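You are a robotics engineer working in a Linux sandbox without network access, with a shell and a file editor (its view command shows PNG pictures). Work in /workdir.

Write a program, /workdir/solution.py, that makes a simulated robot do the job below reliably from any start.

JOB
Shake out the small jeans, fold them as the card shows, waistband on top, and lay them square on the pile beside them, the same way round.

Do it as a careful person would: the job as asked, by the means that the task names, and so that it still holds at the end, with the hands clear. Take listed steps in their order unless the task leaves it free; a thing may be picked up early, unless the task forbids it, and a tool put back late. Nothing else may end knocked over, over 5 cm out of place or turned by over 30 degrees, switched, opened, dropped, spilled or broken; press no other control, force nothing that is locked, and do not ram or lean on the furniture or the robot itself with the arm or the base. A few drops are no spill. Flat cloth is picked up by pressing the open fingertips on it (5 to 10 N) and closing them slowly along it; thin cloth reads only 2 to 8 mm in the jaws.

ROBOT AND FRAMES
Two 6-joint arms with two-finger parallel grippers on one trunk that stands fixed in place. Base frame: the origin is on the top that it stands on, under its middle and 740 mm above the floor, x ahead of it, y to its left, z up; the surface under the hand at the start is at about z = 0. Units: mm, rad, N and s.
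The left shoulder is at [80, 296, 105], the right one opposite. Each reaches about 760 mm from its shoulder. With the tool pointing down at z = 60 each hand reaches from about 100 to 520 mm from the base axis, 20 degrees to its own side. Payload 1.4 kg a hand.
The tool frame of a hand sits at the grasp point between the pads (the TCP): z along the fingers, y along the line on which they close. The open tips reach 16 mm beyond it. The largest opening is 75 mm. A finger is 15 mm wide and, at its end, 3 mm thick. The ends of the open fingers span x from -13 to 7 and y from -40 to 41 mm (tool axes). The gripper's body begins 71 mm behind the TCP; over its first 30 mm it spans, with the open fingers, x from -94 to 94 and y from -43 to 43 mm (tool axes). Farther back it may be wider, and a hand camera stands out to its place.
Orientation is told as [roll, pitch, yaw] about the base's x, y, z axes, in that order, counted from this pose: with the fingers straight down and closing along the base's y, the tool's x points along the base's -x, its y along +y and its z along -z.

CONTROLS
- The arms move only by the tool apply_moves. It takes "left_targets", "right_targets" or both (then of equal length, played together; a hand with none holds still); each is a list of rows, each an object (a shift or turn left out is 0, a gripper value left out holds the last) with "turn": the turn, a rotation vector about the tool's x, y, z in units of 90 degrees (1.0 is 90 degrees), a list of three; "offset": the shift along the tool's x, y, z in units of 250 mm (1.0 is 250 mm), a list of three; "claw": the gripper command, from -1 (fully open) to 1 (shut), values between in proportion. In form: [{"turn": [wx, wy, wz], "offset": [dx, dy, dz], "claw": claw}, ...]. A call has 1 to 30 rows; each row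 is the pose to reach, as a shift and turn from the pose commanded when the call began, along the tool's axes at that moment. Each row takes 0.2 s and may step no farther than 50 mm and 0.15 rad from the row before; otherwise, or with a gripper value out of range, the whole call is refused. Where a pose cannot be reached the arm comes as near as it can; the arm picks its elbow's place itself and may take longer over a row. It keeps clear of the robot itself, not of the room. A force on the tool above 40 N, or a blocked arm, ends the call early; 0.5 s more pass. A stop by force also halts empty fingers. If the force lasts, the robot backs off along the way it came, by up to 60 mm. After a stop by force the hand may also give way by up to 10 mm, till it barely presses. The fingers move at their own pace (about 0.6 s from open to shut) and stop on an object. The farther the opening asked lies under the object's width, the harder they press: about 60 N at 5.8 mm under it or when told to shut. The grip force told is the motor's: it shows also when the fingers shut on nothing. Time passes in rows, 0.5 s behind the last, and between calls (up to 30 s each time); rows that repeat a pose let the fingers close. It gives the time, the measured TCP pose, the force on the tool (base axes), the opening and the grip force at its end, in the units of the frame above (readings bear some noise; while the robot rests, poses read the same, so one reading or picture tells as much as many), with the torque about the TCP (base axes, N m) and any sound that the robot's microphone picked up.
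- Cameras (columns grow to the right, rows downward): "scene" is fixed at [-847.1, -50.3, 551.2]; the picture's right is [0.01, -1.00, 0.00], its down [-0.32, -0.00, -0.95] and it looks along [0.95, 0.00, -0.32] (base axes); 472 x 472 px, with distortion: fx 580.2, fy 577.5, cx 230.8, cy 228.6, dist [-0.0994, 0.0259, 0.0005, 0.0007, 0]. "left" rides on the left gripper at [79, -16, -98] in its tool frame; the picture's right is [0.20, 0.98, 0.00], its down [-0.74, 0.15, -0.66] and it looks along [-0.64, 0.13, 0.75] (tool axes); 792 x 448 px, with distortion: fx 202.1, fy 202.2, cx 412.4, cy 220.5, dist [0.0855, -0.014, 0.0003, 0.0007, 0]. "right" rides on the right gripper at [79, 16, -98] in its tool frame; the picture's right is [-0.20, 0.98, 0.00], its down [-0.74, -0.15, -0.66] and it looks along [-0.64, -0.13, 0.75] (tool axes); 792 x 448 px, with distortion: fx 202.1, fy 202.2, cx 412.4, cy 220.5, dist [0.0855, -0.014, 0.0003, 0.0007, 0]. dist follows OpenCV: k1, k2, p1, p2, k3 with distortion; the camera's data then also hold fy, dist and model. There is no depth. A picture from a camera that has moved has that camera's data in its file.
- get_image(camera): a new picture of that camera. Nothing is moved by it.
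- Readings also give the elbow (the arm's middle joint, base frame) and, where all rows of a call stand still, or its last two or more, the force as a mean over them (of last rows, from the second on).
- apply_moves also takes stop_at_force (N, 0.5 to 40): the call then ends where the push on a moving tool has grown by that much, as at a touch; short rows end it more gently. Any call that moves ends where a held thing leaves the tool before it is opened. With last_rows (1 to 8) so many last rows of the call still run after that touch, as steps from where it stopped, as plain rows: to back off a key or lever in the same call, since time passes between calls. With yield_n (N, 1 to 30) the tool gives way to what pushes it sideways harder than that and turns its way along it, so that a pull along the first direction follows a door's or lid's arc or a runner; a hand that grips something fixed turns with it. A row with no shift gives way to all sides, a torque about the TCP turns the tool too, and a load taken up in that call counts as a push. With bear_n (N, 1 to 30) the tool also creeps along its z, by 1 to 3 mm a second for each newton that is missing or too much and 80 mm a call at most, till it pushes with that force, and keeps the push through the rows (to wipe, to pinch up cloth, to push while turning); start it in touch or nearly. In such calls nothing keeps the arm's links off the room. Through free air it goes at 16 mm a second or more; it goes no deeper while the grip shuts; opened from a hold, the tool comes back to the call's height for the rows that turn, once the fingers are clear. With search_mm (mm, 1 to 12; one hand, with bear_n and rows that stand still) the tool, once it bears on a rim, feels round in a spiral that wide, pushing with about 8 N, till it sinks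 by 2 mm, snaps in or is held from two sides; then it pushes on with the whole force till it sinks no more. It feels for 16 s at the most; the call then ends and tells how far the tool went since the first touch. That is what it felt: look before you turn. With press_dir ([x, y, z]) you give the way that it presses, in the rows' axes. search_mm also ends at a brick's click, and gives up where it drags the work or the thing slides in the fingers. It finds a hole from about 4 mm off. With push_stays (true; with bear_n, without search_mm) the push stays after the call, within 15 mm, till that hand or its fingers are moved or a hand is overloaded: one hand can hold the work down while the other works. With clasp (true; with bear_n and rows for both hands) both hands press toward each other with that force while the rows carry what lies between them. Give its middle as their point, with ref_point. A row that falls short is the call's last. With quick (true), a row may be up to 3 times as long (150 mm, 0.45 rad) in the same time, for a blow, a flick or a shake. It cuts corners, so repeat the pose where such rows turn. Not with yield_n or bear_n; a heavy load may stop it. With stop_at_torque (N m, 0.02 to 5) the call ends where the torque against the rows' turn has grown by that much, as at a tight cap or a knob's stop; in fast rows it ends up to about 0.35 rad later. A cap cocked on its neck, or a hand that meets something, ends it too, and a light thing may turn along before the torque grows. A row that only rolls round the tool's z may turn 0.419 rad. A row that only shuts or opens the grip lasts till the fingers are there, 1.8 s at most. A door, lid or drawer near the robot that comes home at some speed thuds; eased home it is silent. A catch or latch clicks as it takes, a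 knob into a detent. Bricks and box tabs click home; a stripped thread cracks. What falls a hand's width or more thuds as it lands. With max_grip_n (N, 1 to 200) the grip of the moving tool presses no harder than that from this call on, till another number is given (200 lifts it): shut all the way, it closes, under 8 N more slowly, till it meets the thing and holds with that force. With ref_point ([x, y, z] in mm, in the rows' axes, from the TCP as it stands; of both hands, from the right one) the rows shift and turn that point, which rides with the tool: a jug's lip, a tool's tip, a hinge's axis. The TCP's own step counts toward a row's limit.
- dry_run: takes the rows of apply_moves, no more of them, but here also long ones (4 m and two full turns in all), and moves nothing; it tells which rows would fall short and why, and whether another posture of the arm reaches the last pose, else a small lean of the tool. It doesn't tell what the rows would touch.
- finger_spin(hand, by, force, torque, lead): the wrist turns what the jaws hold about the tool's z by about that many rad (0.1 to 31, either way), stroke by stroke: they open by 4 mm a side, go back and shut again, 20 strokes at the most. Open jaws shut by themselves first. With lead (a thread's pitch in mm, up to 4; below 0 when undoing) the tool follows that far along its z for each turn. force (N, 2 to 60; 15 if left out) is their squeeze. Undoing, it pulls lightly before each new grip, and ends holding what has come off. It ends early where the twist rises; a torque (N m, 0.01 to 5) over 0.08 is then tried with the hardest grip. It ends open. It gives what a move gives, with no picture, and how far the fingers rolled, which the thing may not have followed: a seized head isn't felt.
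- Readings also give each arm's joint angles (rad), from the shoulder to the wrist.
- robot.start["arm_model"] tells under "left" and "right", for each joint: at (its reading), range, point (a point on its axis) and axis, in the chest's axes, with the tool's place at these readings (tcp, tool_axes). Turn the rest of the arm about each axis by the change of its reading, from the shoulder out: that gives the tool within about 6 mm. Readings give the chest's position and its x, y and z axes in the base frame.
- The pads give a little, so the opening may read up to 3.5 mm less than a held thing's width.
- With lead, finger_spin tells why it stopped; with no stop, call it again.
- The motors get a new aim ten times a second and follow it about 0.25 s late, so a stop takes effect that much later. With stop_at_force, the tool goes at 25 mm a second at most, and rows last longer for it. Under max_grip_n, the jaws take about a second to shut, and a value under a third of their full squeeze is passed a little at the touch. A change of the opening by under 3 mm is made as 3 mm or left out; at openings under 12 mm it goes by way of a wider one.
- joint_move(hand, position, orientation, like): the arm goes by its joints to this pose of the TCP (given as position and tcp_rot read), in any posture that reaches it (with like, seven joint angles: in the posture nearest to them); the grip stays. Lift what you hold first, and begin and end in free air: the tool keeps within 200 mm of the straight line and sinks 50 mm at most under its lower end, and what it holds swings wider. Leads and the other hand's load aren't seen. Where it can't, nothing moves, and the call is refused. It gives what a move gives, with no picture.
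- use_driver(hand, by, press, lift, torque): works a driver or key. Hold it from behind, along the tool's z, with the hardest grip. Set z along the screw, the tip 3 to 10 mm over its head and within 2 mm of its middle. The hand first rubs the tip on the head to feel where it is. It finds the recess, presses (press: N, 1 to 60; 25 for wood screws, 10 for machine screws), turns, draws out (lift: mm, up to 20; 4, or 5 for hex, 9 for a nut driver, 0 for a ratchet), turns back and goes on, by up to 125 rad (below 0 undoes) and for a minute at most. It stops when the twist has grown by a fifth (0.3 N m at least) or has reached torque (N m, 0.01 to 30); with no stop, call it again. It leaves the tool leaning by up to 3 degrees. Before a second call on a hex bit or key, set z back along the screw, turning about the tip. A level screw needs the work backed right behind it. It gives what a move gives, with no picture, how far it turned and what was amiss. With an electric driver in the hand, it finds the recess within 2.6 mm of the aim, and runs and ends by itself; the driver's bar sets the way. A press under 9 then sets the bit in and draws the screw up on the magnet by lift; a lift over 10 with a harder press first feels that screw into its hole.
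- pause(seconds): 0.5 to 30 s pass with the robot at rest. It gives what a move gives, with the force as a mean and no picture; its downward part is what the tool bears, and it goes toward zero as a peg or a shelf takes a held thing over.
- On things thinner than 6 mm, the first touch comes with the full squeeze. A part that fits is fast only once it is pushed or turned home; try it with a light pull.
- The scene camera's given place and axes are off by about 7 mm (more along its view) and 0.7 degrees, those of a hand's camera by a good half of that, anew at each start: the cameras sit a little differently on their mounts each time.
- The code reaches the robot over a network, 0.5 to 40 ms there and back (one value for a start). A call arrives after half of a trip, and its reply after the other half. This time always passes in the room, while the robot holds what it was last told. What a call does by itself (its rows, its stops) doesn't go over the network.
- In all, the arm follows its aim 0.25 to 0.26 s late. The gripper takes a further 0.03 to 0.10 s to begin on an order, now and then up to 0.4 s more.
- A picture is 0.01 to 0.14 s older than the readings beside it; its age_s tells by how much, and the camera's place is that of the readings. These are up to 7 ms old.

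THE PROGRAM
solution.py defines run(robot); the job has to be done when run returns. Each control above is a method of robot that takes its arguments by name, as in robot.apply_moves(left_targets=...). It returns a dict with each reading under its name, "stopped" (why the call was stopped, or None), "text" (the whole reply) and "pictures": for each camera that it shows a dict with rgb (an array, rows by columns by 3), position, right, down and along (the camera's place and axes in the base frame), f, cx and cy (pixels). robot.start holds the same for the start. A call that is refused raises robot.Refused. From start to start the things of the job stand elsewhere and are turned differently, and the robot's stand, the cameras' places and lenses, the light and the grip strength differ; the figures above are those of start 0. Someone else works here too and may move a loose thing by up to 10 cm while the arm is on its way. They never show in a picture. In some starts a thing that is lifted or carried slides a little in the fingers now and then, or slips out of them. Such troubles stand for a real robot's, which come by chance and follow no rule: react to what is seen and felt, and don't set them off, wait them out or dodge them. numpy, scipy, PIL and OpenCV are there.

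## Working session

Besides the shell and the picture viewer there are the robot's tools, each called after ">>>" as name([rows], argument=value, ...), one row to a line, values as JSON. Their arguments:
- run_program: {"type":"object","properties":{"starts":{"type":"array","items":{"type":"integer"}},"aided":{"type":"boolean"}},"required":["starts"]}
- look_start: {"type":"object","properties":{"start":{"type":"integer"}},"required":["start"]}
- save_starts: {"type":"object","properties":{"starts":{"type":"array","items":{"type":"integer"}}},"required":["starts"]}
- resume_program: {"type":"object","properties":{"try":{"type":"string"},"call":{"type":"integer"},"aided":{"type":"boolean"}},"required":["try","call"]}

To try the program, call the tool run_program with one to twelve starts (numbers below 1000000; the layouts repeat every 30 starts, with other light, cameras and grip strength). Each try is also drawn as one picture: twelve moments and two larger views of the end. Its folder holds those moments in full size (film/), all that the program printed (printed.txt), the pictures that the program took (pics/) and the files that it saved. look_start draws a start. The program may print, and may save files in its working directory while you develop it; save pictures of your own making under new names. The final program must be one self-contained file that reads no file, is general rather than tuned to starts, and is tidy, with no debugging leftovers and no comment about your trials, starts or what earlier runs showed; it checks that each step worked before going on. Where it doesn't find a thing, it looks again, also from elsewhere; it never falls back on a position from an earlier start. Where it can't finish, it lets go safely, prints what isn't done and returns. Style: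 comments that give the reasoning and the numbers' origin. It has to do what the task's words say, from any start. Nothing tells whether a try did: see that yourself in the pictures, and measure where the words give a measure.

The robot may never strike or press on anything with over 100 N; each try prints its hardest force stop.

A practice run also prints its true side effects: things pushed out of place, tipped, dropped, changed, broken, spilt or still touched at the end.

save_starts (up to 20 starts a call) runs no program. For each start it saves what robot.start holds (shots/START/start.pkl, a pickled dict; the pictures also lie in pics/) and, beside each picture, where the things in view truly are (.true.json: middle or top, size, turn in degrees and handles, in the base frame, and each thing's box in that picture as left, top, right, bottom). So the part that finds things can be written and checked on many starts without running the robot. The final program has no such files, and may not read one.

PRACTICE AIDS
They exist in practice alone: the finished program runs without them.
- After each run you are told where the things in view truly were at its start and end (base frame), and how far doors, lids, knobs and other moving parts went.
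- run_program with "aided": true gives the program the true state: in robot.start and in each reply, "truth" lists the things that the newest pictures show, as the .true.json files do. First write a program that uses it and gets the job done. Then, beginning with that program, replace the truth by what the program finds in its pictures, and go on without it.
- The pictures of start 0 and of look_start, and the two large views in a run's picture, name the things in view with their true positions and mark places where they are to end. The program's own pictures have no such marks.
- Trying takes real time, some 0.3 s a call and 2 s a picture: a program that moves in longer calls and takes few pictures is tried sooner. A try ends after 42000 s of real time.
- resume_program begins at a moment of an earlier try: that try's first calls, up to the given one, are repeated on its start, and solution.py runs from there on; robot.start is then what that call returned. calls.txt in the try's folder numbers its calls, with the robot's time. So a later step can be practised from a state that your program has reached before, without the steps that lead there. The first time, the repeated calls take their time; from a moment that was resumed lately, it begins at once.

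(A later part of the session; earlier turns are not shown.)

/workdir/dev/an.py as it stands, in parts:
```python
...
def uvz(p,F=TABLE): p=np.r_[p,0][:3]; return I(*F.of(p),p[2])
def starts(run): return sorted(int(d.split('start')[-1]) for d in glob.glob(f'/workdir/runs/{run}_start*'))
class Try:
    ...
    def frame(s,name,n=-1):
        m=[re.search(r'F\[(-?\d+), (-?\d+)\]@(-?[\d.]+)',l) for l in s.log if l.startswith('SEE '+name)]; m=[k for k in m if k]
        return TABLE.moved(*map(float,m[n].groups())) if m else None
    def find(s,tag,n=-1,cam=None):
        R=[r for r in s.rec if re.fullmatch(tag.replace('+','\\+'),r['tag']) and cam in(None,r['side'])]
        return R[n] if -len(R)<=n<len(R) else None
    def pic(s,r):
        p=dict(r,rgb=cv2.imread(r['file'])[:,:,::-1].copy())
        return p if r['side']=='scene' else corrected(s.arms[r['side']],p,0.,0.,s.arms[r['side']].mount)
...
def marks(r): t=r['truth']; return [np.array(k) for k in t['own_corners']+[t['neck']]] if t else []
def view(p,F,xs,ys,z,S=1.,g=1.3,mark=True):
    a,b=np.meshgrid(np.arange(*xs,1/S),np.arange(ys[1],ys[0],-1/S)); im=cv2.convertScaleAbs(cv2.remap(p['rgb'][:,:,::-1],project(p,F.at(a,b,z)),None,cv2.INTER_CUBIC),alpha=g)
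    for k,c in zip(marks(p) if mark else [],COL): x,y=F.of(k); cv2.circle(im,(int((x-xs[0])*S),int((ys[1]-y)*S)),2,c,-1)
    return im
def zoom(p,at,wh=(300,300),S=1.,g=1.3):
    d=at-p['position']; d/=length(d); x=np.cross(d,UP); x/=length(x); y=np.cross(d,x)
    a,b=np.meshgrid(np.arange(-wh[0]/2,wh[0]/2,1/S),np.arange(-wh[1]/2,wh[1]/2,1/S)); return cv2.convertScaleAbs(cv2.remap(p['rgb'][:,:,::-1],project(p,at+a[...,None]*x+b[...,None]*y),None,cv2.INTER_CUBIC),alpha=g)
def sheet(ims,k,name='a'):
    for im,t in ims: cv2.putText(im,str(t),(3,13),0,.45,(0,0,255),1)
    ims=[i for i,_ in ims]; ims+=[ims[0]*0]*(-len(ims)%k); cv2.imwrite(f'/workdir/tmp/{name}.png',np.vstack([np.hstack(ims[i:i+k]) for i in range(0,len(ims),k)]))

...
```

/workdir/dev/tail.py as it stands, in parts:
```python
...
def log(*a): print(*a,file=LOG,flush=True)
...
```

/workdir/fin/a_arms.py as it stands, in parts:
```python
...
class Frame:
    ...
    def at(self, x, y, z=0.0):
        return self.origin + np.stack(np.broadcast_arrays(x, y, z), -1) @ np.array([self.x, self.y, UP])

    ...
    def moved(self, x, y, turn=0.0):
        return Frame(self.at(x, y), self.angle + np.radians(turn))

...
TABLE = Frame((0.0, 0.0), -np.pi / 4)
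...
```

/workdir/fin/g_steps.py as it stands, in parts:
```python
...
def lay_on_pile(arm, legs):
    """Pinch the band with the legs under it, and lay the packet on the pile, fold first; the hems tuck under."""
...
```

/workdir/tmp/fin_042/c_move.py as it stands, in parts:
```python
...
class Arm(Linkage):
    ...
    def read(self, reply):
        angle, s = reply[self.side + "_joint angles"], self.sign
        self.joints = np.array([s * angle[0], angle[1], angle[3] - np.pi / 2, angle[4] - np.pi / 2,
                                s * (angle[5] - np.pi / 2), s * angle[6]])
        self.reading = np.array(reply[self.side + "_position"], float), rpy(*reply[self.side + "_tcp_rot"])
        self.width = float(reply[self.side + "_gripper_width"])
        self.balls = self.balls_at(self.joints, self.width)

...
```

```bash
cd /workdir; grep -n "" runs/044_start949/log.txt | awk -F: '/fold_waist_back/{f=1} f' | cut -c1-230 | head -70; cat dev/z2.py; python3 dev/z2.py 044
```

```text
228:  plan fold_waist_back gap [11] tip [0, 0, 0, 0, 0, 0, 0, 0, 0] turn ['1/3/3', '14/13/17', '7/5/7', '0/1/1', '2/2/2', '5/5/5', '3/6/6', '3/5/5', '2/1/2']
229:  move fold_waist_back r 13 t 249.7 cpu 0.7 wall 2672 tip [369, 181, 100] err [0, -3, -7] F [0, 0, -2] w 4.6 
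230:PIC 71 fold_waist_back+f left tip [369, 181, 100] w 4.6 [[98, 100, 8], [119, 102, 7], [307, 154, 118], [315, 146, 111], [320, 193, 28]] top 126.0
231:  move fold_waist_back r 7 t 251.6 cpu 0.0 wall 2703 tip [340, 144, 32] err [0, 1, 3] F [-1, 0, 0] w 4.4 
232:PIC 72 fold_waist_back+f left tip [340, 144, 32] w 4.4 [[97, 100, 8], [118, 103, 7], [278, 120, 50], [288, 108, 43], [293, 194, 10]] top 63.0
233:  plan fold_waist_back gap [32] tip [0, 0, 0, 0] turn ['1/3/4', '1/4/4', '4/2/4', '6/8/9']
234:  move fold_waist_back.let_go r 7 t 253.7 cpu 0.2 wall 2732 tip [356, 79, 138] err [2, -1, -2] F [1, 2, -1] w 26.5 
235:PIC 73 fold_waist_back+free left tip [356, 79, 138] w 26.5 [[96, 100, 8], [118, 103, 7], [286, 108, 19], [305, 86, 22], [293, 194, 10]] top 58.0
236:  move lay_on_pile.look_at_pile r 20 t 258.4 cpu 0.0 wall 2740 tip [582, 76, 311] err [0, -1, -2] F [1, 1, 1] w 14.5 
237:  move lay_on_pile.look_at_pile r 9 t 260.7 cpu 0.0 wall 2741 tip [731, 28, 349] err [-1, 2, 0] F [-2, 2, -3] w 14.5 
238:PIC 74 lay_on_pile.look_at_pile right tip [731, 28, 349] w 14.5 [[96, 100, 8], [118, 103, 7], [286, 108, 19], [305, 86, 22], [293, 194, 10]] top 58.0
239:SEE find_pile (F[688, 6]@90 236 184 75)
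240:  move lay_on_pile.look_at_jeans r 11 t 263.6 cpu 0.3 wall 2744 tip [300, 198, 372] err [3, 1, -2] F [2, 0, 1] w 14.5 
241:PIC 75 lay_on_pile.look_at_jeans right tip [300, 198, 372] w 14.5 [[96, 100, 8], [118, 103, 7], [286, 108, 19], [305, 86, 22], [293, 194, 10]] top 58.0
242:SEE find_band F[282, 140]@353
243:  plan lay_on_pile.pinch gap [25] tip [0, 0, 0, 0, 0, 0, 0, 0, 0, 0, 0, 0, 0, 0, 0, 0, 0, 0] turn ['4/0/4', '0/0/0', '0/0/0', '1/0/1', '1/1/1', '3/3/3', '1/5/5', '11/2/11', '10/2/10', '1/1/0', '1/1/2', '2/1/2', '7/2/7', '11/4/
244:  move lay_on_pile.pinch r 12 t 268.5 cpu 1.9 wall 2749 tip [279, 142, 99] err [-1, 2, 0] F [1, 2, 1] w 14.5 
245:PIC 76 lay_on_pile.pinch right tip [279, 142, 99] w 14.5 [[96, 100, 8], [118, 103, 7], [286, 108, 19], [305, 86, 22], [293, 194, 10]] top 58.0
246:SEE changed 0.00697
247:  move lay_on_pile.pinch r 3 t 270.2 cpu 0.1 wall 2757 tip [279, 141, 38] err [-1, 1, 2] F [0, 0, 1] w 75.0 
248:  move lay_on_pile.touch_down r 2 t 271.1 cpu 0.0 wall 2761 tip [280, 141, 37] err [-1, 1, 3] F [0, 1, 0] w 75.0 
249:  move lay_on_pile.touch_down r 4 t 272.4 cpu 0.0 wall 2774 tip [279, 140, 14] err [1, 38, 32] F [1, 0, 11] w 74.8 
250:  move lay_on_pile.stroke r 11 t 275.1 cpu 0.0 wall 2818 tip [295, 139, 12] err [-5, 45, 31] F [-1, 3, 8] w 8.3 
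251:HELD lay_on_pile.pinch 8.3
252:PIC 77 lay_on_pile.pinch+shut right tip [295, 139, 12] w 8.3 [[135, 94, 13], [152, 97, 9], [292, 110, 22], [312, 84, 16], [295, 192, 13]] top 53.0
253:  move lay_on_pile.let_go r 6 t 276.9 cpu 0.0 wall 2843 tip [307, 138, 60] err [1, 1, -2] F [0, 0, -2] w 60.5 
254:PIC 78 lay_on_pile+free left tip [307, 138, 60] w 60.5 [[123, 95, 9], [140, 98, 6], [311, 109, 66], [325, 80, 20], [307, 187, 17]] top 78.0
255:  move lay_on_pile.look_at_jeans r 13 t 280.1 cpu 0.2 wall 2889 tip [308, 152, 340] err [1, -1, -8] F [-2, 1, -4] w 13.8 
256:PIC 79 lay_on_pile.look_at_jeans right tip [308, 152, 340] w 13.8 [[123, 95, 9], [140, 98, 6], [296, 129, 351], [261, 33, 181], [282, 108, 283]] top 356.0
257:SEE find_band F[249, 123]@371
258:  plan lay_on_pile.pinch gap [31] tip [0, 0, 0, 0, 0, 0, 0, 0, 0, 0, 0, 0, 0, 0, 0, 0, 0, 0] turn ['4/1/4', '0/0/0', '0/0/0', '1/0/1', '1/1/1', '3/3/3', '6/6/8', '22/4/22', '20/3/20', '10/1/10', '9/1/9', '11/1/11', '16/2/16', 
259:  move lay_on_pile.pinch r 13 t 285.3 cpu 2.0 wall 2956 tip [252, 124, 100] err [0, 0, 1] F [1, 1, 1] w 13.6 
260:PIC 80 lay_on_pile.pinch right tip [252, 124, 100] w 13.6 [[122, 94, 9], [139, 97, 6], [206, 50, 11], [201, 100, 18], [180, 133, 26]] top 64.0
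261:SEE changed 0.0325
262:  move lay_on_pile.pinch r 3 t 286.4 cpu 0.1 wall 2973 tip [252, 125, 41] err [0, 1, 5] F [-1, 0, 1] w 75.0 
263:  move lay_on_pile.touch_down r 2 t 287.3 cpu 0.0 wall 2987 tip [252, 125, 36] err [1, 3, 4] F [-1, 0, 1] w 75.0 
264:  move lay_on_pile.touch_down r 3 t 288.5 cpu 0.0 wall 3010 tip [250, 127, 21] err [0, 35, 31] F [-2, -4, 17] w 74.5 
265:  move lay_on_pile.stroke r 11 t 291.8 cpu 0.0 wall 3079 tip [260, 135, 19] err [-13, 43, 30] F [-3, 2, 13] w 10.8 
266:HELD lay_on_pile.pinch 10.8
267:PIC 81 lay_on_pile.pinch+shut right tip [260, 135, 19] w 10.8 [[147, 82, 12], [162, 88, 8], [242, 62, 6], [225, 106, 15], [214, 122, 36]] top 61.0
268:  move lay_on_pile r 24 t 297.1 cpu 0.0 wall 3181 tip [662, -109, 319] err [-7, 5, -9] F [0, 0, -2] w 9.4 
269:PIC 82 lay_on_pile+f left tip [662, -109, 319] w 9.4 [[424, 54, 10], [438, 45, 7], [610, -103, 272], [605, -113, 243], [635, -65, 309]] top 347.0
270:  move lay_on_pile r 2 t 298.0 cpu 0.0 wall 3200 tip [669, -112, 324] err [-6, 7, -12] F [-1, 2, -4] w 9.4 
271:  move lay_on_pile r 14 t 301.4 cpu 0.0 wall 3272 tip [680, 91, 109] err [0, -3, 2] F [-2, -2, 0] w 9.2 
272:PIC 83 lay_on_pile+f left tip [680, 91, 109] w 9.2 [[428, 40, 9], [443, 33, 6], [623, 59, 81], [629, 26, 79], [672, 126, 78]] top 158.0
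273:  move lay_on_pile.let_go r 8 t 303.5 cpu 0.0 wall 3304 tip [646, 152, 207] err [1, 0, -7] F [-3, -2, -1] w 42.3 
274:PIC 84 lay_on_pile+free left tip [646, 152, 207] w 42.3 [[428, 40, 9], [443, 33, 6], [617, 86, 88], [628, 25, 79], [672, 127, 79]] top 150.0
275:  plan smooth_down gap [38] tip [0, 0, 0, 0, 0, 0, 0, 0, 0, 0, 0, 0, 0, 0, 0, 0, 0, 0] turn ['5/2/5', '1/1/1', '5/3/6', '3/2/3', '3/2/3', '4/2/4', '6/2/6', '12/4/13', '5/4/6', '7/4/8', '1/1/2', '7/3/7', '2/3/3', '4/2/4', '2/1/
276:  move smooth_down r 8 t 306.8 cpu 1.2 wall 3310 tip [747, -28, 159] err [4, 1, -1] F [2, -1, 1] w 25.3 
277:  move smooth_down r 10 t 309.3 cpu 0.0 wall 3338 tip [745, -29, 156] err [2, 0, -4] F [0, 0, -2] w 25.3 
278:  move smooth_down r 10 t 311.8 cpu 0.0 wall 3368 tip [734, -76, 156] err [1, -2, -4] F [-2, 0, -1] w 25.3 
279:  move smooth_down r 11 t 314.5 cpu 0.0 wall 3388 tip [643, -74, 157] err [0, 0, -3] F [-1, 0, -2] w 25.3 
280:  move smooth_down r 13 t 317.6 cpu 0.0 wall 3412 tip [732, 36, 156] err [-1, 0, -4] F [0, 0, -1] w 25.3 
281:  move smooth_down r 11 t 320.4 cpu 0.0 wall 3438 tip [663, 66, 156] err [0, 0, -4] F [-1, 0, 0] w 25.3 
282:  move smooth_down r 10 t 322.9 cpu 0.0 wall 3465 tip [661, 105, 156] err [-2, 1, -4] F [-2, -1, -1] w 25.3 
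283:  move inspect r 11 t 325.6 cpu 0.0 wall 3475 tip [732, 27, 348] err [0, 1, -1] F [2, -1, 1] w 14.3 
284:PIC 85 inspect right tip [732, 27, 348] w 14.3 [[428, 40, 9], [443, 33, 6], [613, 100, 85], [628, 25, 79], [674, 128, 78]] top 134.0
285:END {'name': 'small jeans', 'centre': [447.0, -450.0, 68.0], 'corners': [[331.0, -274.0, 9.0], [333.0, -498.0, 68.0], [561.0, -555.0, 100.0], [575.0, -377.0, 86.0]], 'top_z': 134.0, 'own_corners': [[331.0, -274.0, 9.0], [337.0
286:  plan after_run gap [112] tip [0] turn ['0/0/0']
287:  move after_run r 11 t 328.5 cpu 0.2 wall 3478 tip [498, 6, 92] err [0, 0, 2] F [0, 0, 1] w 14.3 
288:PIC 86 after_run+side right tip [498, 6, 92] w 14.3 [[428, 40, 9], [443, 33, 6], [613, 100, 85], [628, 25, 79], [674, 128, 78]] top 134.0
289:  plan after_run gap [39] tip [0, 0, 0, 0, 0, 0, 0, 0, 0, 0, 0, 0] turn ['6/1/6', '0/0/0', '7/1/7', '3/1/3', '3/1/3', '4/1/4', '1/1/1', '5/1/5', '3/1/3', '1/1/1', '7/1/8', '0/0/0']
290:  move after_run r 7 t 330.9 cpu 0.6 wall 3480 tip [747, -77, 161] err [-3, 2, 1] F [-1, 1, -1] w 25.3 
291:  move after_run r 13 t 334.1 cpu 0.0 wall 3509 tip [750, -79, 158] err [0, 0, -2] F [1, -1, 1] w 25.3 
292:  move after_run r 11 t 336.8 cpu 0.0 wall 3535 tip [711, -81, 155] err [1, -2, -5] F [1, 0, 1] w 25.3 
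293:  move after_run r 11 t 339.5 cpu 0.0 wall 3560 tip [670, -80, 157] err [0, -1, -3] F [1, 0, 1] w 25.3 
294:  move after_run r 11 t 342.2 cpu 0.0 wall 3580 tip [629, -78, 156] err [-1, 1, -4] F [-1, 1, -1] w 25.3 
295:PIC 87 after_run+pat right tip [629, -78, 156] w 25.3 [[428, 40, 9], [443, 33, 6], [612, 98, 85], [628, 25, 79], [675, 128, 78]] top 134.0
296:PAT [(-85, -62), (-85, -22), (-85, 18), (-85, 58)] 7 (134.0, [445.0, -451.0, 68.0])
297:  plan after_run gap [39] tip [0, 0, 0, 0, 0, 0, 0, 0, 0] turn ['6/1/6', '0/0/0', '7/1/7', '1/1/1', '5/1/5', '3/1/3', '2/1/2', '8/2/8', '1/0/1']
# z2.py RUN [starts]: fold state + end state sheets
exec(open('/workdir/dev/an.py').read())
run=sys.argv[1]; ims=[]; S=float(os.environ.get('S',.62))
for st in sys.argv[2:] or starts(run):
    T=Try(run,st); r=T.find('lay_on_pile.look_at_jeans',0); e=T.find('(after_run|inspect.*)',-1,'right')
    if r is None: continue
    a=view(T.pic(r),T.frame('find_legs'),(-25,445),(-65,215),20,S)
    b=view(T.pic(e or r),T.pile.moved(0,0,180),(-165,165),(-140,140),102,S); cv2.rectangle(b,I(47*S,55*S),I(283*S,225*S),(0,255,255),1)
    ims.append((np.hstack([a,b]),st))
sheet(ims,3)
```

View /workdir/tmp/a.png

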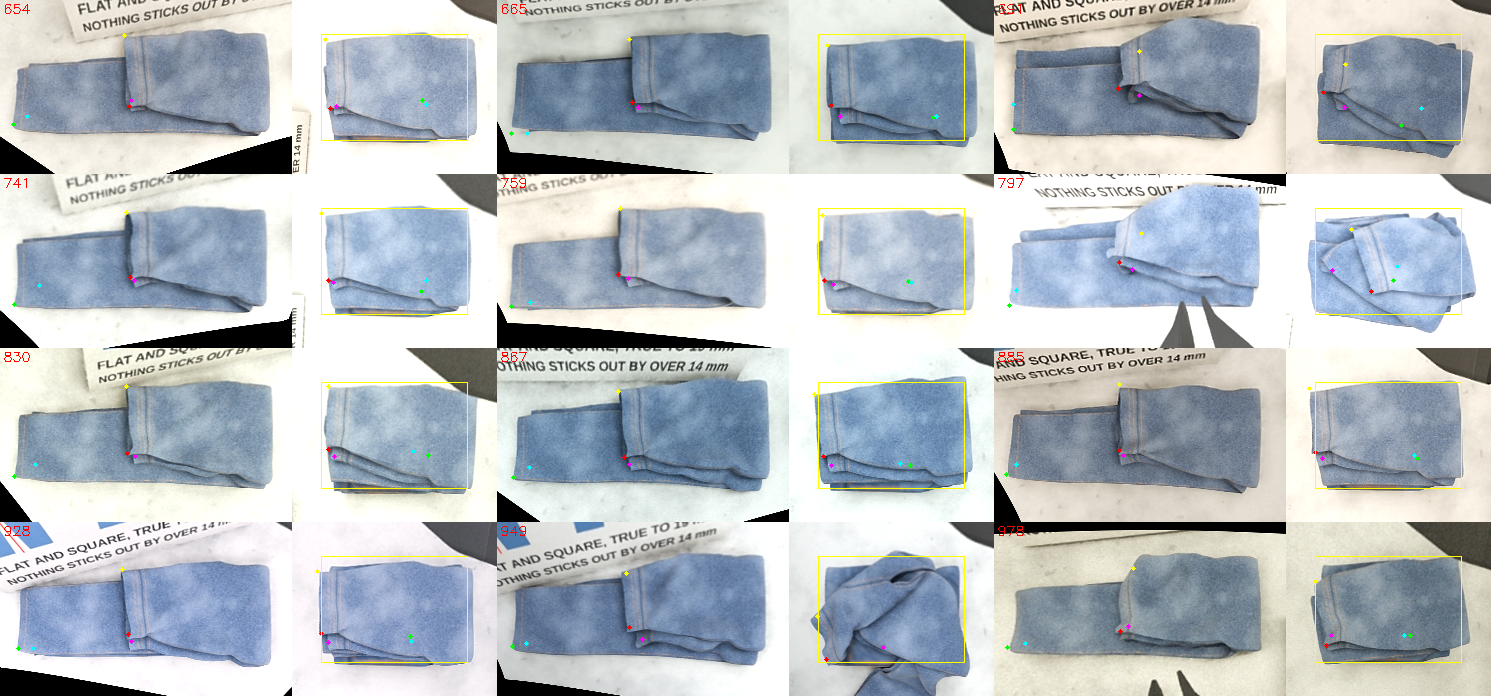

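```bash
cd /workdir; for r in 036 037 038 039 040 041 042 043 044; do for d in runs/${r}_start*; do echo -n "${d##*/}: "; awk '/HELD lay_on_pile/{printf "H%s ",$3; n=1; next} n&&/move lay_on_pile/{for(i=1;i<=NF;i++) if($i=="w") printf "(%s) ",$(i+1); n=0}' $d/log.txt; echo -n " | "; done; echo; done | sed 's/_start/\//g'; cat fin/f_grip.py
```

```text
036/105: H11.5 (10.6)  | 036/134: H11.6 (10.9)  | 036/153: H3.6 (59.6) H9.0 (60.4) H10.0 (8.8)  | 036/200: H9.0 (59.8) H9.6 (9.0)  | 036/210: H8.5 (60.1) H11.1 (10.6)  | 036/261: H2.5 (59.8) H12.5 (11.0)  | 036/27: H9.8 (9.4)  | 036/282: H10.9 (10.1)  | 036/305: H11.5 (10.5)  | 036/32: H9.0 (59.5) H10.2 (9.9)  | 036/352: H11.2 (10.8)  | 036/83: H12.8 (12.1)  | 
037/105: H12.8 (11.8)  | 037/134: H10.9 (9.9)  | 037/153: H13.6 (12.0)  | 037/200: H13.0 (10.5)  | 037/210: H12.5 (10.6)  | 037/261: H10.2 (9.8)  | 037/27: H12.5 (11.7)  | 037/282: H11.3 (10.6)  | 037/305: H12.7 (11.5)  | 037/32: H9.0 (60.2) H12.2 (11.5)  | 037/352: H12.0 (11.2)  | 037/83: H12.1 (11.4)  | 
038/105: H12.2 (10.6)  | 038/134: H12.2 (11.2)  | 038/153: H13.0 (12.2)  | 038/200: H11.8 (10.8)  | 038/210: H6.6 (60.3) H7.1 (59.5) H7.1 (60.1)  | 038/261: H11.5 (11.0)  | 038/27:  | 038/282: H10.6 (9.8)  | 038/305: H12.1 (11.2)  | 038/32:  | 038/352: H13.6 (12.4)  | 038/83: H11.7 (11.2)  | 
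039/105:  | 039/153: H11.2 (10.2)  | 039/174: H10.9 (9.8)  | 039/200:  | 039/210: H10.6 (9.9)  | 039/229: H11.5 (10.3)  | 039/261: H8.8 (60.0) H9.8 (8.5)  | 039/282: H11.0 (9.8)  | 039/32: H10.9 (10.2)  | 039/341: H11.6 (9.6)  | 039/352: H10.8 (9.6)  | 039/83: H11.0 (9.7)  | 
040/126: H12.6 (9.9)  | 040/159: H10.1 (9.4)  | 040/188: H10.8 (10.1)  | 040/223: H10.1 (9.4)  | 040/250: H11.6 (11.0)  | 040/287: H11.8 (10.8)  | 040/316: H11.0 (10.6)  | 040/34: H12.1 (11.2)  | 040/358: H10.0 (9.0)  | 040/61: H10.3 (9.1)  | 040/85: H11.2 (10.4)  | 040/97: H11.0 (10.3)  | 
041/119: H11.6 (10.6)  | 041/147: H9.5 (60.2) H12.0 (10.6)  | 041/165: H10.1 (9.8)  | 041/200: H10.8 (9.6)  | 041/221: H11.5 (10.9)  | 041/259: H10.7 (9.2)  | 041/294: H8.4 (60.5) H11.2 (9.9)  | 041/312: H11.2 (9.5)  | 041/330: H10.1 (9.3)  | 041/381: H11.2 (9.5)  | 041/48: H11.3 (9.7)  | 041/86: H12.5 (11.5)  | 
042/119: H11.2 (10.6)  | 042/126: H11.1 (9.9)  | 042/147: H11.8 (10.9)  | 042/159: H11.2 (10.4)  | 042/165: H11.2 (10.5)  | 042/200: H11.2 (10.5)  | 042/221: H11.5 (10.5)  | 042/250: H11.0 (9.6)  | 042/287: H11.0 (9.6)  | 042/294: H12.1 (11.2)  | 042/48: H9.2 (60.0) H10.6 (9.9)  | 042/86: H11.8 (10.2)  | 
043/294: H10.8 (10.5)  | 043/445: H11.0 (9.6)  | 043/479: H11.2 (10.4)  | 043/48: H9.7 (8.7)  | 043/534: H12.5 (11.4)  | 043/548: H11.2 (10.4)  | 043/560: H10.7 (9.3)  | 043/589: H10.8 (10.4)  | 043/619: H12.8 (12.0)  | 043/621: H8.8 (60.2) H8.8 (59.8) H9.1 (60.2)  | 043/718: H8.6 (59.8) H11.9 (11.5)  | 043/86: H11.2 (9.9)  | 
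044/654: H11.2 (10.2)  | 044/665: H10.6 (9.1)  | 044/691: H10.1 (9.4)  | 044/741: H12.4 (11.8)  | 044/759: H10.7 (10.0)  | 044/797: H8.6 (60.5) H10.4 (9.7)  | 044/830: H11.2 (9.9)  | 044/867: H11.0 (10.6)  | 044/885: H12.5 (11.7)  | 044/928: H11.1 (10.4)  | 044/949: H8.3 (60.5) H10.8 (9.4)  | 044/978: H10.7 (9.8)  | 
# ------------------------------------------------------------------ gripping
# A way to pinch cloth off the table. One fingertip presses on it at the spot, at this height, and stays there. The
# other begins an opening away along the spot's x, lower by drop (tilting the tool by up to so many degrees), and
# sweeps the cloth in. The hand stands still once the jaws are a bunch apart. hand turns the tool about the grip.
Grip = namedtuple("Grip", "spot height opening drop tilt bunch force hand")


def jaws(grip, width, above=0.0, weights=100.0, slack=0.5, tilt=None):
    """The knot for a grip's jaws at this width."""
    if tilt is None:
        tilt = min(np.degrees(np.arcsin(min(grip.drop / width, 1.0))), grip.tilt)
    turn = grip.spot.closing(0, -tilt)
    return Knot(grip.spot.at(0, 0, grip.height + above) + turn[:, 1] * width / 2, turn @ grip.hand, weights, slack)


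def closing(grip):
    """Openings and knots that shut a grip slowly; the fingers trail their order by 3 mm."""
    return [(w, jaws(grip, max(w + 3, grip.bunch))) for w in np.r_[np.arange(grip.opening - 8, 0, -8.0), 0.0, 0.0]]


def touch_down(arm, q, force):
    """From just above a posture, come down to it and press. Returns the trim found on the way."""
    trim = arm.settle()
    arm.play([arm.shifted(q, 10 * UP) + trim, q + trim, arm.pressing(q + trim, force - 1)])
    return trim


def stroke(arm, postures, openings, force):
    """Work the jaws while the fingertips press. A slight wiggle keeps each row from waiting for the fingers."""
    arm.play([(arm.pressing(arm.shifted(q, 0.7 * (-1) ** k * arm.pose_at(q)[1][:, 0]), force), opening)
              for k, (q, opening) in enumerate(zip(postures, openings))])


def lifting(grip):
    return [jaws(grip, grip.bunch, 5, 30, 1), jaws(grip, grip.bunch, 45, 5, 2)]


def pinch(arm, grip, chart, then):
    """Make a grip and return the way on, up and through the knots then; None if the cloth left its place in the chart."""
    down = [jaws(grip, grip.opening, *how) for how in ((85, (4, 1, 1), 4), (40, 20, 1), (0, 60, 1))]
    way = plan(arm, down + lifting(grip) + then)
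    openings, knots = zip(*closing(grip))
    q = steer(arm, [jaws(grip, grip.opening), *knots], way[2][-1])
    arm.play(arm.way_to(way[0][-1], PEEK, 70.0))
    if changed(chart, Chart(arm.picture(), chart.height), grip.spot.origin) > 0.08:
        return None
    arm.play([(way[1][-1], grip.opening)] + [arm.shifted(q[0], 22 * UP)] * 2)
    trim = touch_down(arm, q[0], grip.force)
    stroke(arm, q[1:] + trim, openings, grip.force)
    return way[3:]


def let_go(arm, way, opening, mm=30.0):
    """Ease off, open the jaws and leave along a way."""
    arm.play([(arm.shifted(arm.aim, 5 * UP), opening)] * 2 + arm.paced(way, mm))


def backing_off(knot):
    """Knots that draw the fingers out along themselves, so that they drag nothing, and then up."""
    tip, turn = knot.tip, knot.turn
    return [Knot(tip - back * turn[:, 2] + up * UP, turn, weights, slack)
            for back, up, weights, slack in ((20, 6, 3, 2), (75, 15, 3, 2), (75, 75, 0.3, 6))]


def check_hold(arm):
    if arm.width < 1.2:     # shut on nothing, the jaws read 0; one layer of denim reads 2
        raise Trouble("the jeans slipped out of the hand")


def shake(arm):
    """Two quick dips of a hand's breadth drop the creases out of what hangs from the hand."""
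    high, low = arm.aim, arm.shifted(arm.aim, -70 * UP)
    arm.play([low, low, high, high] * 2 + [high] * 2, quick=True)
    check_hold(arm)
```

```bash
cd /workdir; cat > dev/d1.py <<'E'
# last pinch table
exec(open('/workdir/dev/an.py').read())
rows=[]
for run in sys.argv[1:]:
  for st in starts(run):
    T=Try(run,st); F=T.frame('find_band',0); a=T.find('lay_on_pile.pinch',0); b=T.find('lay_on_pile.pinch+shut',0)
    if not(F and a and b): continue
    def tip(l): return TABLE.at(*map(float,re.search(r'tip \[(.*?)\]',l).group(1).split(',')))
    def frc(l): return list(map(int,re.search(r' F \[(.*?)\]',l).group(1).split(',')))
    k=[i for i,l in enumerate(T.log) if 'move lay_on_pile.stroke' in l][0]
    t0,t1=uvz(tip(T.log[k-1]),F),uvz(tip(T.log[k]),F)
    m0=np.array([uvz(m,F) for m in marks(a)]); m1=np.array([uvz(m,F) for m in marks(b)])
    rows.append((b['width'],f"{run}/{st:<4} {uvz(F.origin)[:2]} X{F.origin[0]:.0f} tip {t0} {t1} Fz {frc(T.log[k-1])[2]},{frc(T.log[k])[2]} B,A,n {m0[2:,0].tolist()} z{m0[2:,2].tolist()} d {(m1-m0)[:,0].tolist()}"))
for w,s in sorted(rows): print(w,s)
E
python3 dev/d1.py 040 041 042 043 044
```

```text
8.3 044/949  [282, 140] X298 tip [-3, 0, 14] [13, 1, 12] Fz 11,8 B,A,n [8, 29, 4] z[19, 22, 10] d [40, 34, 6, 7, 2]
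8.4 041/294  [280, 139] X296 tip [-4, -1, 15] [13, 1, 15] Fz 11,9 B,A,n [4, 19, 3] z[25, 9, 15] d [30, 27, 6, 8, 0]
8.6 043/718  [269, 138] X288 tip [-5, 0, 17] [14, 2, 15] Fz 12,8 B,A,n [4, 13, 1] z[22, 12, 16] d [42, 34, 12, 13, -3]
8.6 044/797  [298, 149] X316 tip [-4, -4, 12] [12, -3, 10] Fz 9,8 B,A,n [9, 28, 51] z[43, 16, 7] d [48, 44, 2, 3, -3]
8.8 043/621  [301, 106] X288 tip [-2, 0, 13] [14, 0, 11] Fz 12,8 B,A,n [-2, 7, -10] z[35, 20, 15] d [57, 37, 4, 4, -2]
9.2 042/48   [300, 132] X305 tip [-4, 1, 17] [14, 2, 17] Fz 12,10 B,A,n [6, 31, 36] z[43, 13, 9] d [32, 29, 3, 4, 1]
9.5 041/147  [321, 111] X305 tip [-3, -1, 14] [12, 1, 13] Fz 11,10 B,A,n [-8, 1, -7] z[22, 7, 26] d [40, 41, 9, 3, 3]
9.7 043/48   [292, 118] X290 tip [-5, -2, 16] [16, 5, 19] Fz 11,9 B,A,n [5, 9, 16] z[20, 18, 11] d [66, 51, 17, 16, 4]
10.0 040/358  [269, 154] X299 tip [-5, 1, 18] [14, 5, 22] Fz 9,10 B,A,n [8, 19, 5] z[22, 13, 16] d [35, 25, 9, 3, -4]
10.1 040/159  [274, 139] X292 tip [-1, -1, 15] [12, 1, 14] Fz 10,8 B,A,n [2, 12, 4] z[38, 24, 11] d [67, 25, 2, 1, -6]
10.1 040/223  [326, 103] X303 tip [-1, -1, 15] [13, 1, 14] Fz 11,10 B,A,n [-7, -8, 5] z[24, 11, 22] d [26, 18, 9, 10, -12]
10.1 041/165  [308, 117] X301 tip [-5, -2, 13] [12, 1, 12] Fz 10,9 B,A,n [-8, -2, 11] z[38, 18, 10] d [57, 38, 17, 12, 1]
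10.1 041/330  [265, 123] X274 tip [-3, -2, 16] [14, 4, 19] Fz 10,10 B,A,n [-6, -4, -2] z[34, 12, 18] d [38, 31, 8, 13, 2]
10.1 044/691  [314, 141] X322 tip [-3, 0, 13] [16, 2, 15] Fz 11,9 B,A,n [-3, 32, 33] z[44, 13, 7] d [41, 35, 12, 2, -1]
10.3 040/61   [303, 147] X318 tip [-5, 0, 14] [14, 5, 16] Fz 11,8 B,A,n [-3, -1, -5] z[39, 10, 15] d [31, 27, 8, 9, -1]
10.6 044/665  [300, 142] X313 tip [-4, -5, 12] [15, -3, 14] Fz 10,11 B,A,n [2, 13, -5] z[27, 17, 11] d [35, 28, 8, 8, -1]
10.7 041/259  [275, 147] X298 tip [-3, -4, 13] [15, 1, 16] Fz 9,10 B,A,n [4, 9, 0] z[22, 13, 13] d [34, 35, 3, 8, -1]
10.7 043/560  [305, 121] X301 tip [-3, -2, 15] [13, 0, 15] Fz 8,8 B,A,n [1, 11, 0] z[25, 10, 15] d [38, 30, 5, 10, 1]
10.7 044/759  [273, 142] X293 tip [-4, 1, 18] [13, 6, 20] Fz 13,11 B,A,n [1, 18, 4] z[20, 11, 14] d [28, 26, 9, 1, -8]
10.7 044/978  [320, 153] X334 tip [-4, 0, 14] [14, 1, 16] Fz 10,11 B,A,n [7, 20, 28] z[30, 12, 10] d [41, 33, 17, 0, -23]
10.8 040/188  [292, 129] X298 tip [-3, -4, 12] [16, -3, 15] Fz 6,11 B,A,n [4, 8, -6] z[28, 16, 9] d [35, 37, 11, 10, -1]
10.8 041/200  [311, 93] X286 tip [-2, -3, 13] [-3, -2, 13] Fz 10,11 B,A,n [-11, 6, 13] z[42, 13, 15] d [41, 43, 15, 5, 4]
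10.8 043/294  [316, 122] X310 tip [-3, -2, 15] [13, 1, 14] Fz 10,8 B,A,n [2, 1, 7] z[22, 13, 23] d [46, 45, 5, 6, -2]
10.8 043/589  [287, 121] X288 tip [-4, 0, 15] [13, 1, 17] Fz 11,10 B,A,n [4, 14, -9] z[20, 17, 14] d [39, 38, 12, 6, 0]
11.0 040/316  [321, 142] X327 tip [-2, -7, 11] [14, -1, 13] Fz 8,8 B,A,n [-2, 3, 1] z[26, 10, 18] d [45, 46, 8, 13, -1]
11.0 040/97   [311, 120] X305 tip [-5, -2, 12] [13, 0, 12] Fz 9,7 B,A,n [1, 1, -5] z[31, 14, 15] d [36, 32, 9, 11, 0]
11.0 042/250  [282, 142] X300 tip [-4, -4, 12] [13, 1, 13] Fz 9,8 B,A,n [0, 1, -2] z[28, 15, 15] d [39, 34, 5, 11, 1]
11.0 042/287  [296, 144] X311 tip [-3, -5, 11] [15, -2, 13] Fz 7,9 B,A,n [1, 8, -10] z[28, 12, 16] d [38, 37, 6, 9, 0]
11.0 043/445  [302, 125] X302 tip [-3, 1, 18] [12, 3, 17] Fz 13,11 B,A,n [-1, 4, -2] z[23, 10, 16] d [21, 24, 6, 11, -9]
11.0 044/867  [277, 128] X286 tip [-3, -3, 13] [14, 0, 12] Fz 8,8 B,A,n [4, 14, -4] z[26, 16, 17] d [44, 45, 10, 2, -1]
11.1 042/126  [316, 128] X314 tip [-4, -1, 13] [12, 3, 14] Fz 11,10 B,A,n [-2, -2, -1] z[30, 13, 27] d [37, 36, 6, 7, 7]
11.1 044/928  [249, 143] X277 tip [-5, -3, 15] [14, 0, 15] Fz 10,8 B,A,n [9, 13, -5] z[25, 18, 22] d [43, 36, 3, 5, 0]
11.2 040/85   [295, 132] X302 tip [-3, -2, 14] [15, 1, 13] Fz 11,9 B,A,n [2, 6, -2] z[27, 14, 9] d [41, 30, 4, 6, 0]
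11.2 041/312  [295, 134] X303 tip [-3, -4, 11] [16, 1, 14] Fz 8,7 B,A,n [-3, 3, 3] z[32, 11, 14] d [47, 40, 13, 13, 0]
11.2 041/381  [290, 113] X285 tip [-2, -1, 14] [15, 2, 15] Fz 12,8 B,A,n [-1, 1, -1] z[26, 14, 16] d [29, 31, 7, 9, -3]
11.2 042/119  [300, 119] X296 tip [-2, -3, 11] [15, 0, 13] Fz 10,9 B,A,n [2, 9, -4] z[24, 18, 15] d [50, 47, 5, 6, -3]
11.2 042/159  [317, 151] X331 tip [-3, 0, 15] [14, 2, 15] Fz 12,10 B,A,n [-3, 0, 31] z[22, 10, 22] d [40, 36, 9, 12, -7]
11.2 042/165  [273, 132] X286 tip [-6, -1, 15] [12, 6, 18] Fz 13,11 B,A,n [0, 4, -1] z[22, 17, 22] d [48, 44, 14, 13, 3]
11.2 042/200  [335, 134] X332 tip [-4, -3, 11] [13, -1, 13] Fz 9,10 B,A,n [-4, 8, -3] z[23, 11, 12] d [42, 36, 7, 8, -1]
11.2 043/479  [294, 122] X294 tip [-2, -4, 13] [18, 2, 17] Fz 8,10 B,A,n [-2, 0, -8] z[25, 11, 21] d [47, 46, 9, 13, 5]
11.2 043/548  [300, 128] X303 tip [-5, -2, 13] [15, -1, 15] Fz 10,9 B,A,n [4, 14, -8] z[24, 15, 15] d [44, 41, 12, 5, -2]
11.2 043/86   [316, 139] X322 tip [-5, -1, 16] [13, 5, 17] Fz 12,9 B,A,n [-1, -2, 2] z[26, 11, 17] d [46, 34, 8, 17, -3]
11.2 044/654  [296, 123] X296 tip [-5, 2, 18] [13, 8, 19] Fz 13,11 B,A,n [2, 6, -3] z[31, 12, 14] d [39, 36, 6, 9, 1]
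11.2 044/830  [290, 129] X296 tip [-5, -1, 15] [11, 4, 15] Fz 13,8 B,A,n [-3, 9, -5] z[23, 13, 12] d [39, 35, 5, 4, 0]
11.3 041/48   [323, 130] X320 tip [-5, 0, 15] [11, 5, 15] Fz 11,9 B,A,n [5, 5, -6] z[27, 11, 19] d [19, 33, 10, 11, 7]
11.5 041/221  [270, 124] X279 tip [-1, -5, 14] [17, -2, 17] Fz 9,10 B,A,n [6, 6, -7] z[31, 18, 11] d [44, 41, 12, 9, -1]
11.5 042/221  [315, 138] X320 tip [-2, -1, 14] [14, 1, 14] Fz 13,11 B,A,n [-4, -7, -5] z[25, 10, 18] d [34, 28, 13, 13, -2]
11.6 040/250  [302, 132] X307 tip [-5, -3, 13] [13, 1, 15] Fz 7,11 B,A,n [-1, -5, 3] z[22, 12, 15] d [48, 43, 13, 16, -2]
11.6 041/119  [307, 148] X322 tip [-2, -3, 14] [13, -1, 13] Fz 8,8 B,A,n [-5, -5, 18] z[28, 14, 12] d [45, 30, 11, 11, 4]
11.8 040/287  [314, 139] X320 tip [-5, -2, 11] [13, -1, 11] Fz 11,8 B,A,n [3, 6, 3] z[25, 23, 21] d [60, 16, 4, 9, 0]
11.8 042/147  [321, 121] X313 tip [-3, -2, 15] [13, 1, 17] Fz 8,10 B,A,n [-6, 0, 9] z[29, 14, 21] d [41, 33, 12, 10, 4]
11.8 042/86   [306, 117] X299 tip [-4, 0, 16] [13, 4, 17] Fz 11,11 B,A,n [-7, -2, 9] z[37, 18, 10] d [45, 32, 16, 6, -6]
12.1 040/34   [285, 124] X289 tip [-3, -1, 17] [14, 4, 19] Fz 8,9 B,A,n [-1, 3, -10] z[39, 15, 11] d [43, 39, 10, 9, -1]
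12.1 042/294  [306, 118] X300 tip [-3, 0, 14] [15, 3, 15] Fz 10,8 B,A,n [-5, 9, 38] z[35, 17, 8] d [49, 40, 11, 3, 5]
12.4 044/741  [301, 110] X291 tip [-1, -3, 13] [15, 2, 15] Fz 10,9 B,A,n [1, 7, -8] z[30, 14, 22] d [47, 49, 10, 7, 4]
12.5 041/86   [310, 141] X319 tip [-4, -3, 13] [14, 3, 16] Fz 11,9 B,A,n [0, -2, -3] z[20, 12, 15] d [50, 50, 13, 14, -2]
12.5 043/534  [317, 109] X301 tip [-3, -2, 13] [11, 1, 13] Fz 12,8 B,A,n [0, 2, -6] z[31, 13, 23] d [72, 62, 2, 10, 2]
12.5 044/885  [291, 117] X288 tip [-6, -2, 14] [12, 2, 16] Fz 12,10 B,A,n [-1, 6, -6] z[40, 12, 11] d [41, 42, 7, 8, 0]
12.6 040/126  [285, 138] X299 tip [-5, -2, 14] [13, 1, 15] Fz 8,8 B,A,n [-2, 5, 3] z[28, 11, 19] d [35, 32, 12, 11, 3]
12.8 043/619  [303, 126] X303 tip [-4, 2, 19] [15, 8, 23] Fz 12,10 B,A,n [-6, 6, -2] z[28, 11, 17] d [47, 46, 12, 9, 3]
```

```bash
cd /workdir; cat > dev/d2.py <<'E'
# last pinch retries: pictures
exec(open('/workdir/dev/an.py').read())
ims=[]
for a in sys.argv[1:]:
    T=Try(*a.split('/')); b=T.find('lay_on_pile.pinch+shut',0); f=T.find('lay_on_pile+free',0); l=T.find('lay_on_pile.look_at_jeans',1); l0=T.find('lay_on_pile.look_at_jeans',0); e=T.find('inspect',0) or l
    F=T.frame('find_band',0)
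    ims+=[(view(T.pic(l0),F,(-70,130),(-100,100),20,1.2),a),(zoom(T.pic(b),b['tip'],(120,120),2),b['width']),(zoom(T.pic(f),f['tip']-[0,0,20],(160,160),1.5),'free'),(view(T.pic(l),F,(-70,130),(-100,100),20,1.2),'again'),(view(T.pic(e),T.pile.moved(0,0,180),(-150,150),(-150,150),102,.8),'end')]
sheet(ims,5)
E
python3 dev/d2.py 044/949 041/294 043/718 041/147 043/621
```

```text
(no output)
```

View /workdir/tmp/a.png

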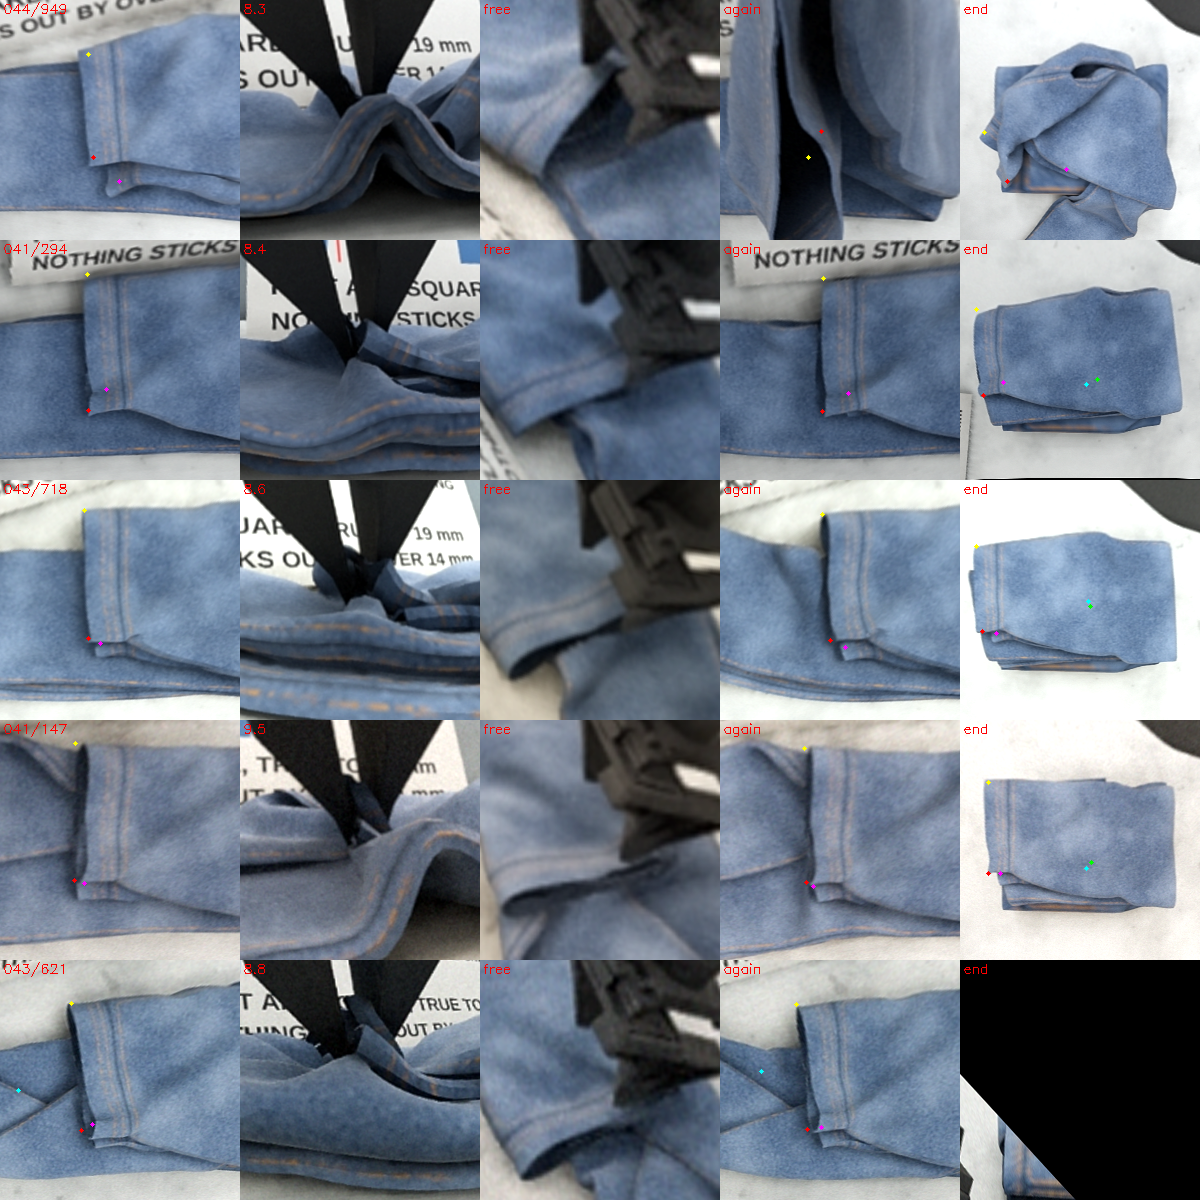

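```bash
cd /workdir; cat fin/c_move.py; cat dev/b2.py dev/sub.py dev/dry.sh
```

```text
# ------------------------------------------------------------------ moving
ROW_MM, ROW_RAD = 49.0, 0.147       # just under the longest row allowed
PEEK = 14.0                         # an opening at which the fingers hide little of the hand's picture
STIFFNESS = np.array([80e3, 80e3, 80e3, 10e3, 10e3, 10e3])      # of the soft joints, N mm per rad of lag


class Arm(Linkage):
    """One arm of the robot. It is commanded by joint angles, so that every row is within reach."""

    def __init__(self, robot, room, side):
        super().__init__(side)
        self.robot, self.room, self.other = robot, room, None
        self.read(robot.start)
        self.aim, self.opening = self.joints, FULL_OPEN
        self.sent = self.reading            # the pose that the next rows count from
        self.cast = None                    # how blue the camera shows the bare table
        self.first_picture = dict(robot.start["pictures"][side], side=side, joints=self.joints)

    def read(self, reply):
        angle, s = reply[self.side + "_joint angles"], self.sign
        self.joints = np.array([s * angle[0], angle[1], angle[3] - np.pi / 2, angle[4] - np.pi / 2,
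                                s * (angle[5] - np.pi / 2), s * angle[6]])
        self.reading = np.array(reply[self.side + "_position"], float), rpy(*reply[self.side + "_tcp_rot"])
        self.width = float(reply[self.side + "_gripper_width"])
        self.balls = self.balls_at(self.joints, self.width)

    @property
    def tip(self):
        return self.tip_at(self.joints)

    @property
    def here(self):
        """The knot at which a way from the present aim begins."""
        return Knot(self.tip_at(self.aim), self.pose_at(self.aim)[1], 2, 5)

    def plan(self, knots):
        return plan(self, [self.here] + knots, start=self.aim)[1:]

    def row_sizes(self, q, mm=ROW_MM, rad=ROW_RAD):
        """How many rows each step of a joint path is worth."""
        p, R = self.reading_at(q)
        turns = rotvec(np.swapaxes(R[:-1], 1, 2) @ R[1:])
        return np.maximum(length(np.diff(p, axis=0)) / mm, length(turns) / rad)

    def paced(self, postures, mm=45.0):
        """Even rows from the present aim through these postures."""
        q = np.vstack([self.aim, *postures])
        fine = np.vstack([q[:1]] + [np.linspace(a, b, 21)[1:] for a, b in zip(q, q[1:])])
        gone = np.r_[0, self.row_sizes(fine, mm, 0.94 * ROW_RAD).cumsum()]
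        marks = np.linspace(0, gone[-1], max(int(np.ceil(gone[-1])), 1) + 1)[1:]
        return list(np.stack([np.interp(marks, gone, joint) for joint in fine.T], -1))

    def play(self, goals, quick=False):
        """Go through postures, or pairs of a posture and an opening, a row each; steps too long are split."""
        rows = [np.r_[self.aim, self.opening]]
        for goal in goals:
            goal = np.r_[goal] if isinstance(goal, tuple) else np.r_[goal, rows[-1][6]]
            before = np.r_[rows[-1][:6], goal[6]]
            size = 8 * self.row_sizes(np.linspace(before[:6], goal[:6], 9)).max() / (3 if quick else 1)
            rows += list(np.linspace(before, goal, max(int(np.ceil(size)), 1) + 1)[1:])
        rows = np.array(rows[1:])
        while len(rows):        # a call takes 30 rows, and its turns are ambiguous from half a turn on
            turned = length(rotvec(self.sent[1].T @ self.reading_at(rows[:30, :6])[1]))
            n = np.argmax(np.r_[turned > 2.7, True])
            done = self.send(rows[:n], quick)
            rows = rows[done:]
            if done < n:
                return self.play([(row[:6], row[6]) for row in rows], quick)

    def send(self, rows, quick):
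        """One call. Returns how many of its rows were done."""
        p0, R0 = self.sent
        targets = [{"offset": (R0.T @ (p - p0) / 250).tolist(), "turn": (rotvec(R0.T @ R) / (np.pi / 2)).tolist(),
                    "claw": float(np.clip(1 - 2 * opening / FULL_OPEN, -1, 1))}
                   for p, R, opening in zip(*self.reading_at(rows[:, :6]), rows[:, 6])]
        reply = self.robot.apply_moves(**{self.side + "_targets": targets}, **({"quick": True} if quick else {}))
        self.read(reply)
        # A row that the robot cuts short ends the call; the rest can follow if the hand is still near its way.
        early = re.search(r"row (\d+)", reply["stopped"] or reply["text"].partition("out of reach")[2])
        done = int(early[1]) if early else len(rows)
        self.aim, self.opening = rows[done - 1, :6], rows[done - 1, 6]
        self.sent = self.reading_at(self.aim)
        fault = reply["stopped"] or (early and length(self.tip - self.tip_at(self.aim)) > 70 and "out of reach")
        if not fault:
            return done
        self.aim, self.sent = self.joints, self.reading
        if "held thing left" in fault:      # also said of cloth that merely gives way; the jaws' width will tell
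            return done - 1
        raise Trouble("the %s arm was stopped (%s)" % (self.side, fault))

    def follow(self, legs, mm=45.0, trim=(0.0, 0.0)):
        """Go along the legs of a way at so many mm a row. The trim (see settle) changes evenly on the way."""
        q = np.vstack(legs)
        self.play(self.paced([q + np.linspace(trim[0] + np.zeros(6), trim[1], len(q) + 1)[1:]], mm))

    def way_to(self, goal, opening, floor=85.0):
        """Rows of a free way to a posture, with the fingers over floor (the heap is 75 mm high)."""
        return [(q, opening) for q in self.paced(free_way(self, self.aim, np.asarray(goal, float), floor))]

    def go(self, goal):
        if not np.allclose(self.aim, goal):
            self.play(self.way_to(goal, PEEK))

    def squeeze(self, opening):
        """Work the jaws alone; such a row lasts till the fingers are there."""
        self.play([(self.aim, opening)])

    def settle(self, tries=2):
        """The soft joints rest off their aim: aim beyond till they read what was asked. Returns that trim."""
        wanted = self.aim
        for _ in range(tries):
            if length(self.tip - self.tip_at(wanted)) > 2.0:
                self.play([self.aim + 0.85 * (wanted - self.joints)] * 2)
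        return self.aim - wanted

    def pressing(self, q, force):
        """The aim at which a hand that rests in this posture pushes down with this force."""
        levers = (self.tip_at(q + 1e-4 * np.eye(6)) - self.tip_at(q))[:, 2] / 1e-4
        return np.clip(q - force * levers / STIFFNESS, Q_LOW - 0.04, Q_HIGH + 0.04)

    def picture(self):
        """A new picture, with the camera's pose corrected by what is known of the arm's bias."""
        pic = dict(self.robot.get_image(camera=self.side)["pictures"][self.side], side=self.side, joints=self.joints)
        return dict(corrected(self, pic, 0.0, 0.0, self.mount), cast=self.cast)


# b2.py RUNS: legs after each drag (left camera), with measures
exec(open('/workdir/dev/an.py').read())
ims=[]
for run in sys.argv[1:]:
  for st in starts(run):
    T=Try(run,st); lane=lane_in(T.room)[0]
    for n in range(6):
        r=T.find('draw_out',n,'left')
        if r is None: continue
        p=T.pic(r); legs,w=find_legs(T.room,p,lane)[:2]
        pts=nearest(loose_cloth(T.room,Chart(p,6.)),lane.at(200,-45)); x,y=legs.of(pts)
        ms=[15,30,50,80,110,140,170,200,230,260]
        lo=[y[abs(x-m)<3].min(initial=99) for m in ms]; hi=[y[abs(x-m)<3].max(initial=0) for m in ms]
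        print(run,'%3d'%st,n,'w %3.0f'%w,'lo',''.join('%4d'%k for k in lo),' hi',''.join('%4d'%k for k in hi),'A',I(*legs.of(marks(r)[0])),'B',I(*legs.of(marks(r)[1])))
        ims.append((view(p,legs,(-25,345),(-35,175),6,.68),'%s/%d.%d'%(run[1:],st,n)))
sheet(ims,6)
def sub(f,a,b):
    f='/workdir/'+f; s=open(f).read(); assert s.count(a)==1,(f,a,s.count(a)); open(f,'w').write(s.replace(a,b))
#!/bin/bash
# dry.sh s1 s2 : kinematic dry runs
cd /workdir; for s in "$@"; do python3 dev/fake.py $s & done; wait
for s in "$@"; do echo "== $s"; grep -v "  move\|^PIC\|^HELD\|^SEE\|^CAL" tmp/fake_start$s/log.txt | cut -c1-${C:-300}; grep "  move" tmp/fake_start$s/log.txt | tail -1; grep -o "cpu [0-9.]*" tmp/fake_start$s/log.txt | awk '{s+=$2} END {print "cpu",s}'; done
```

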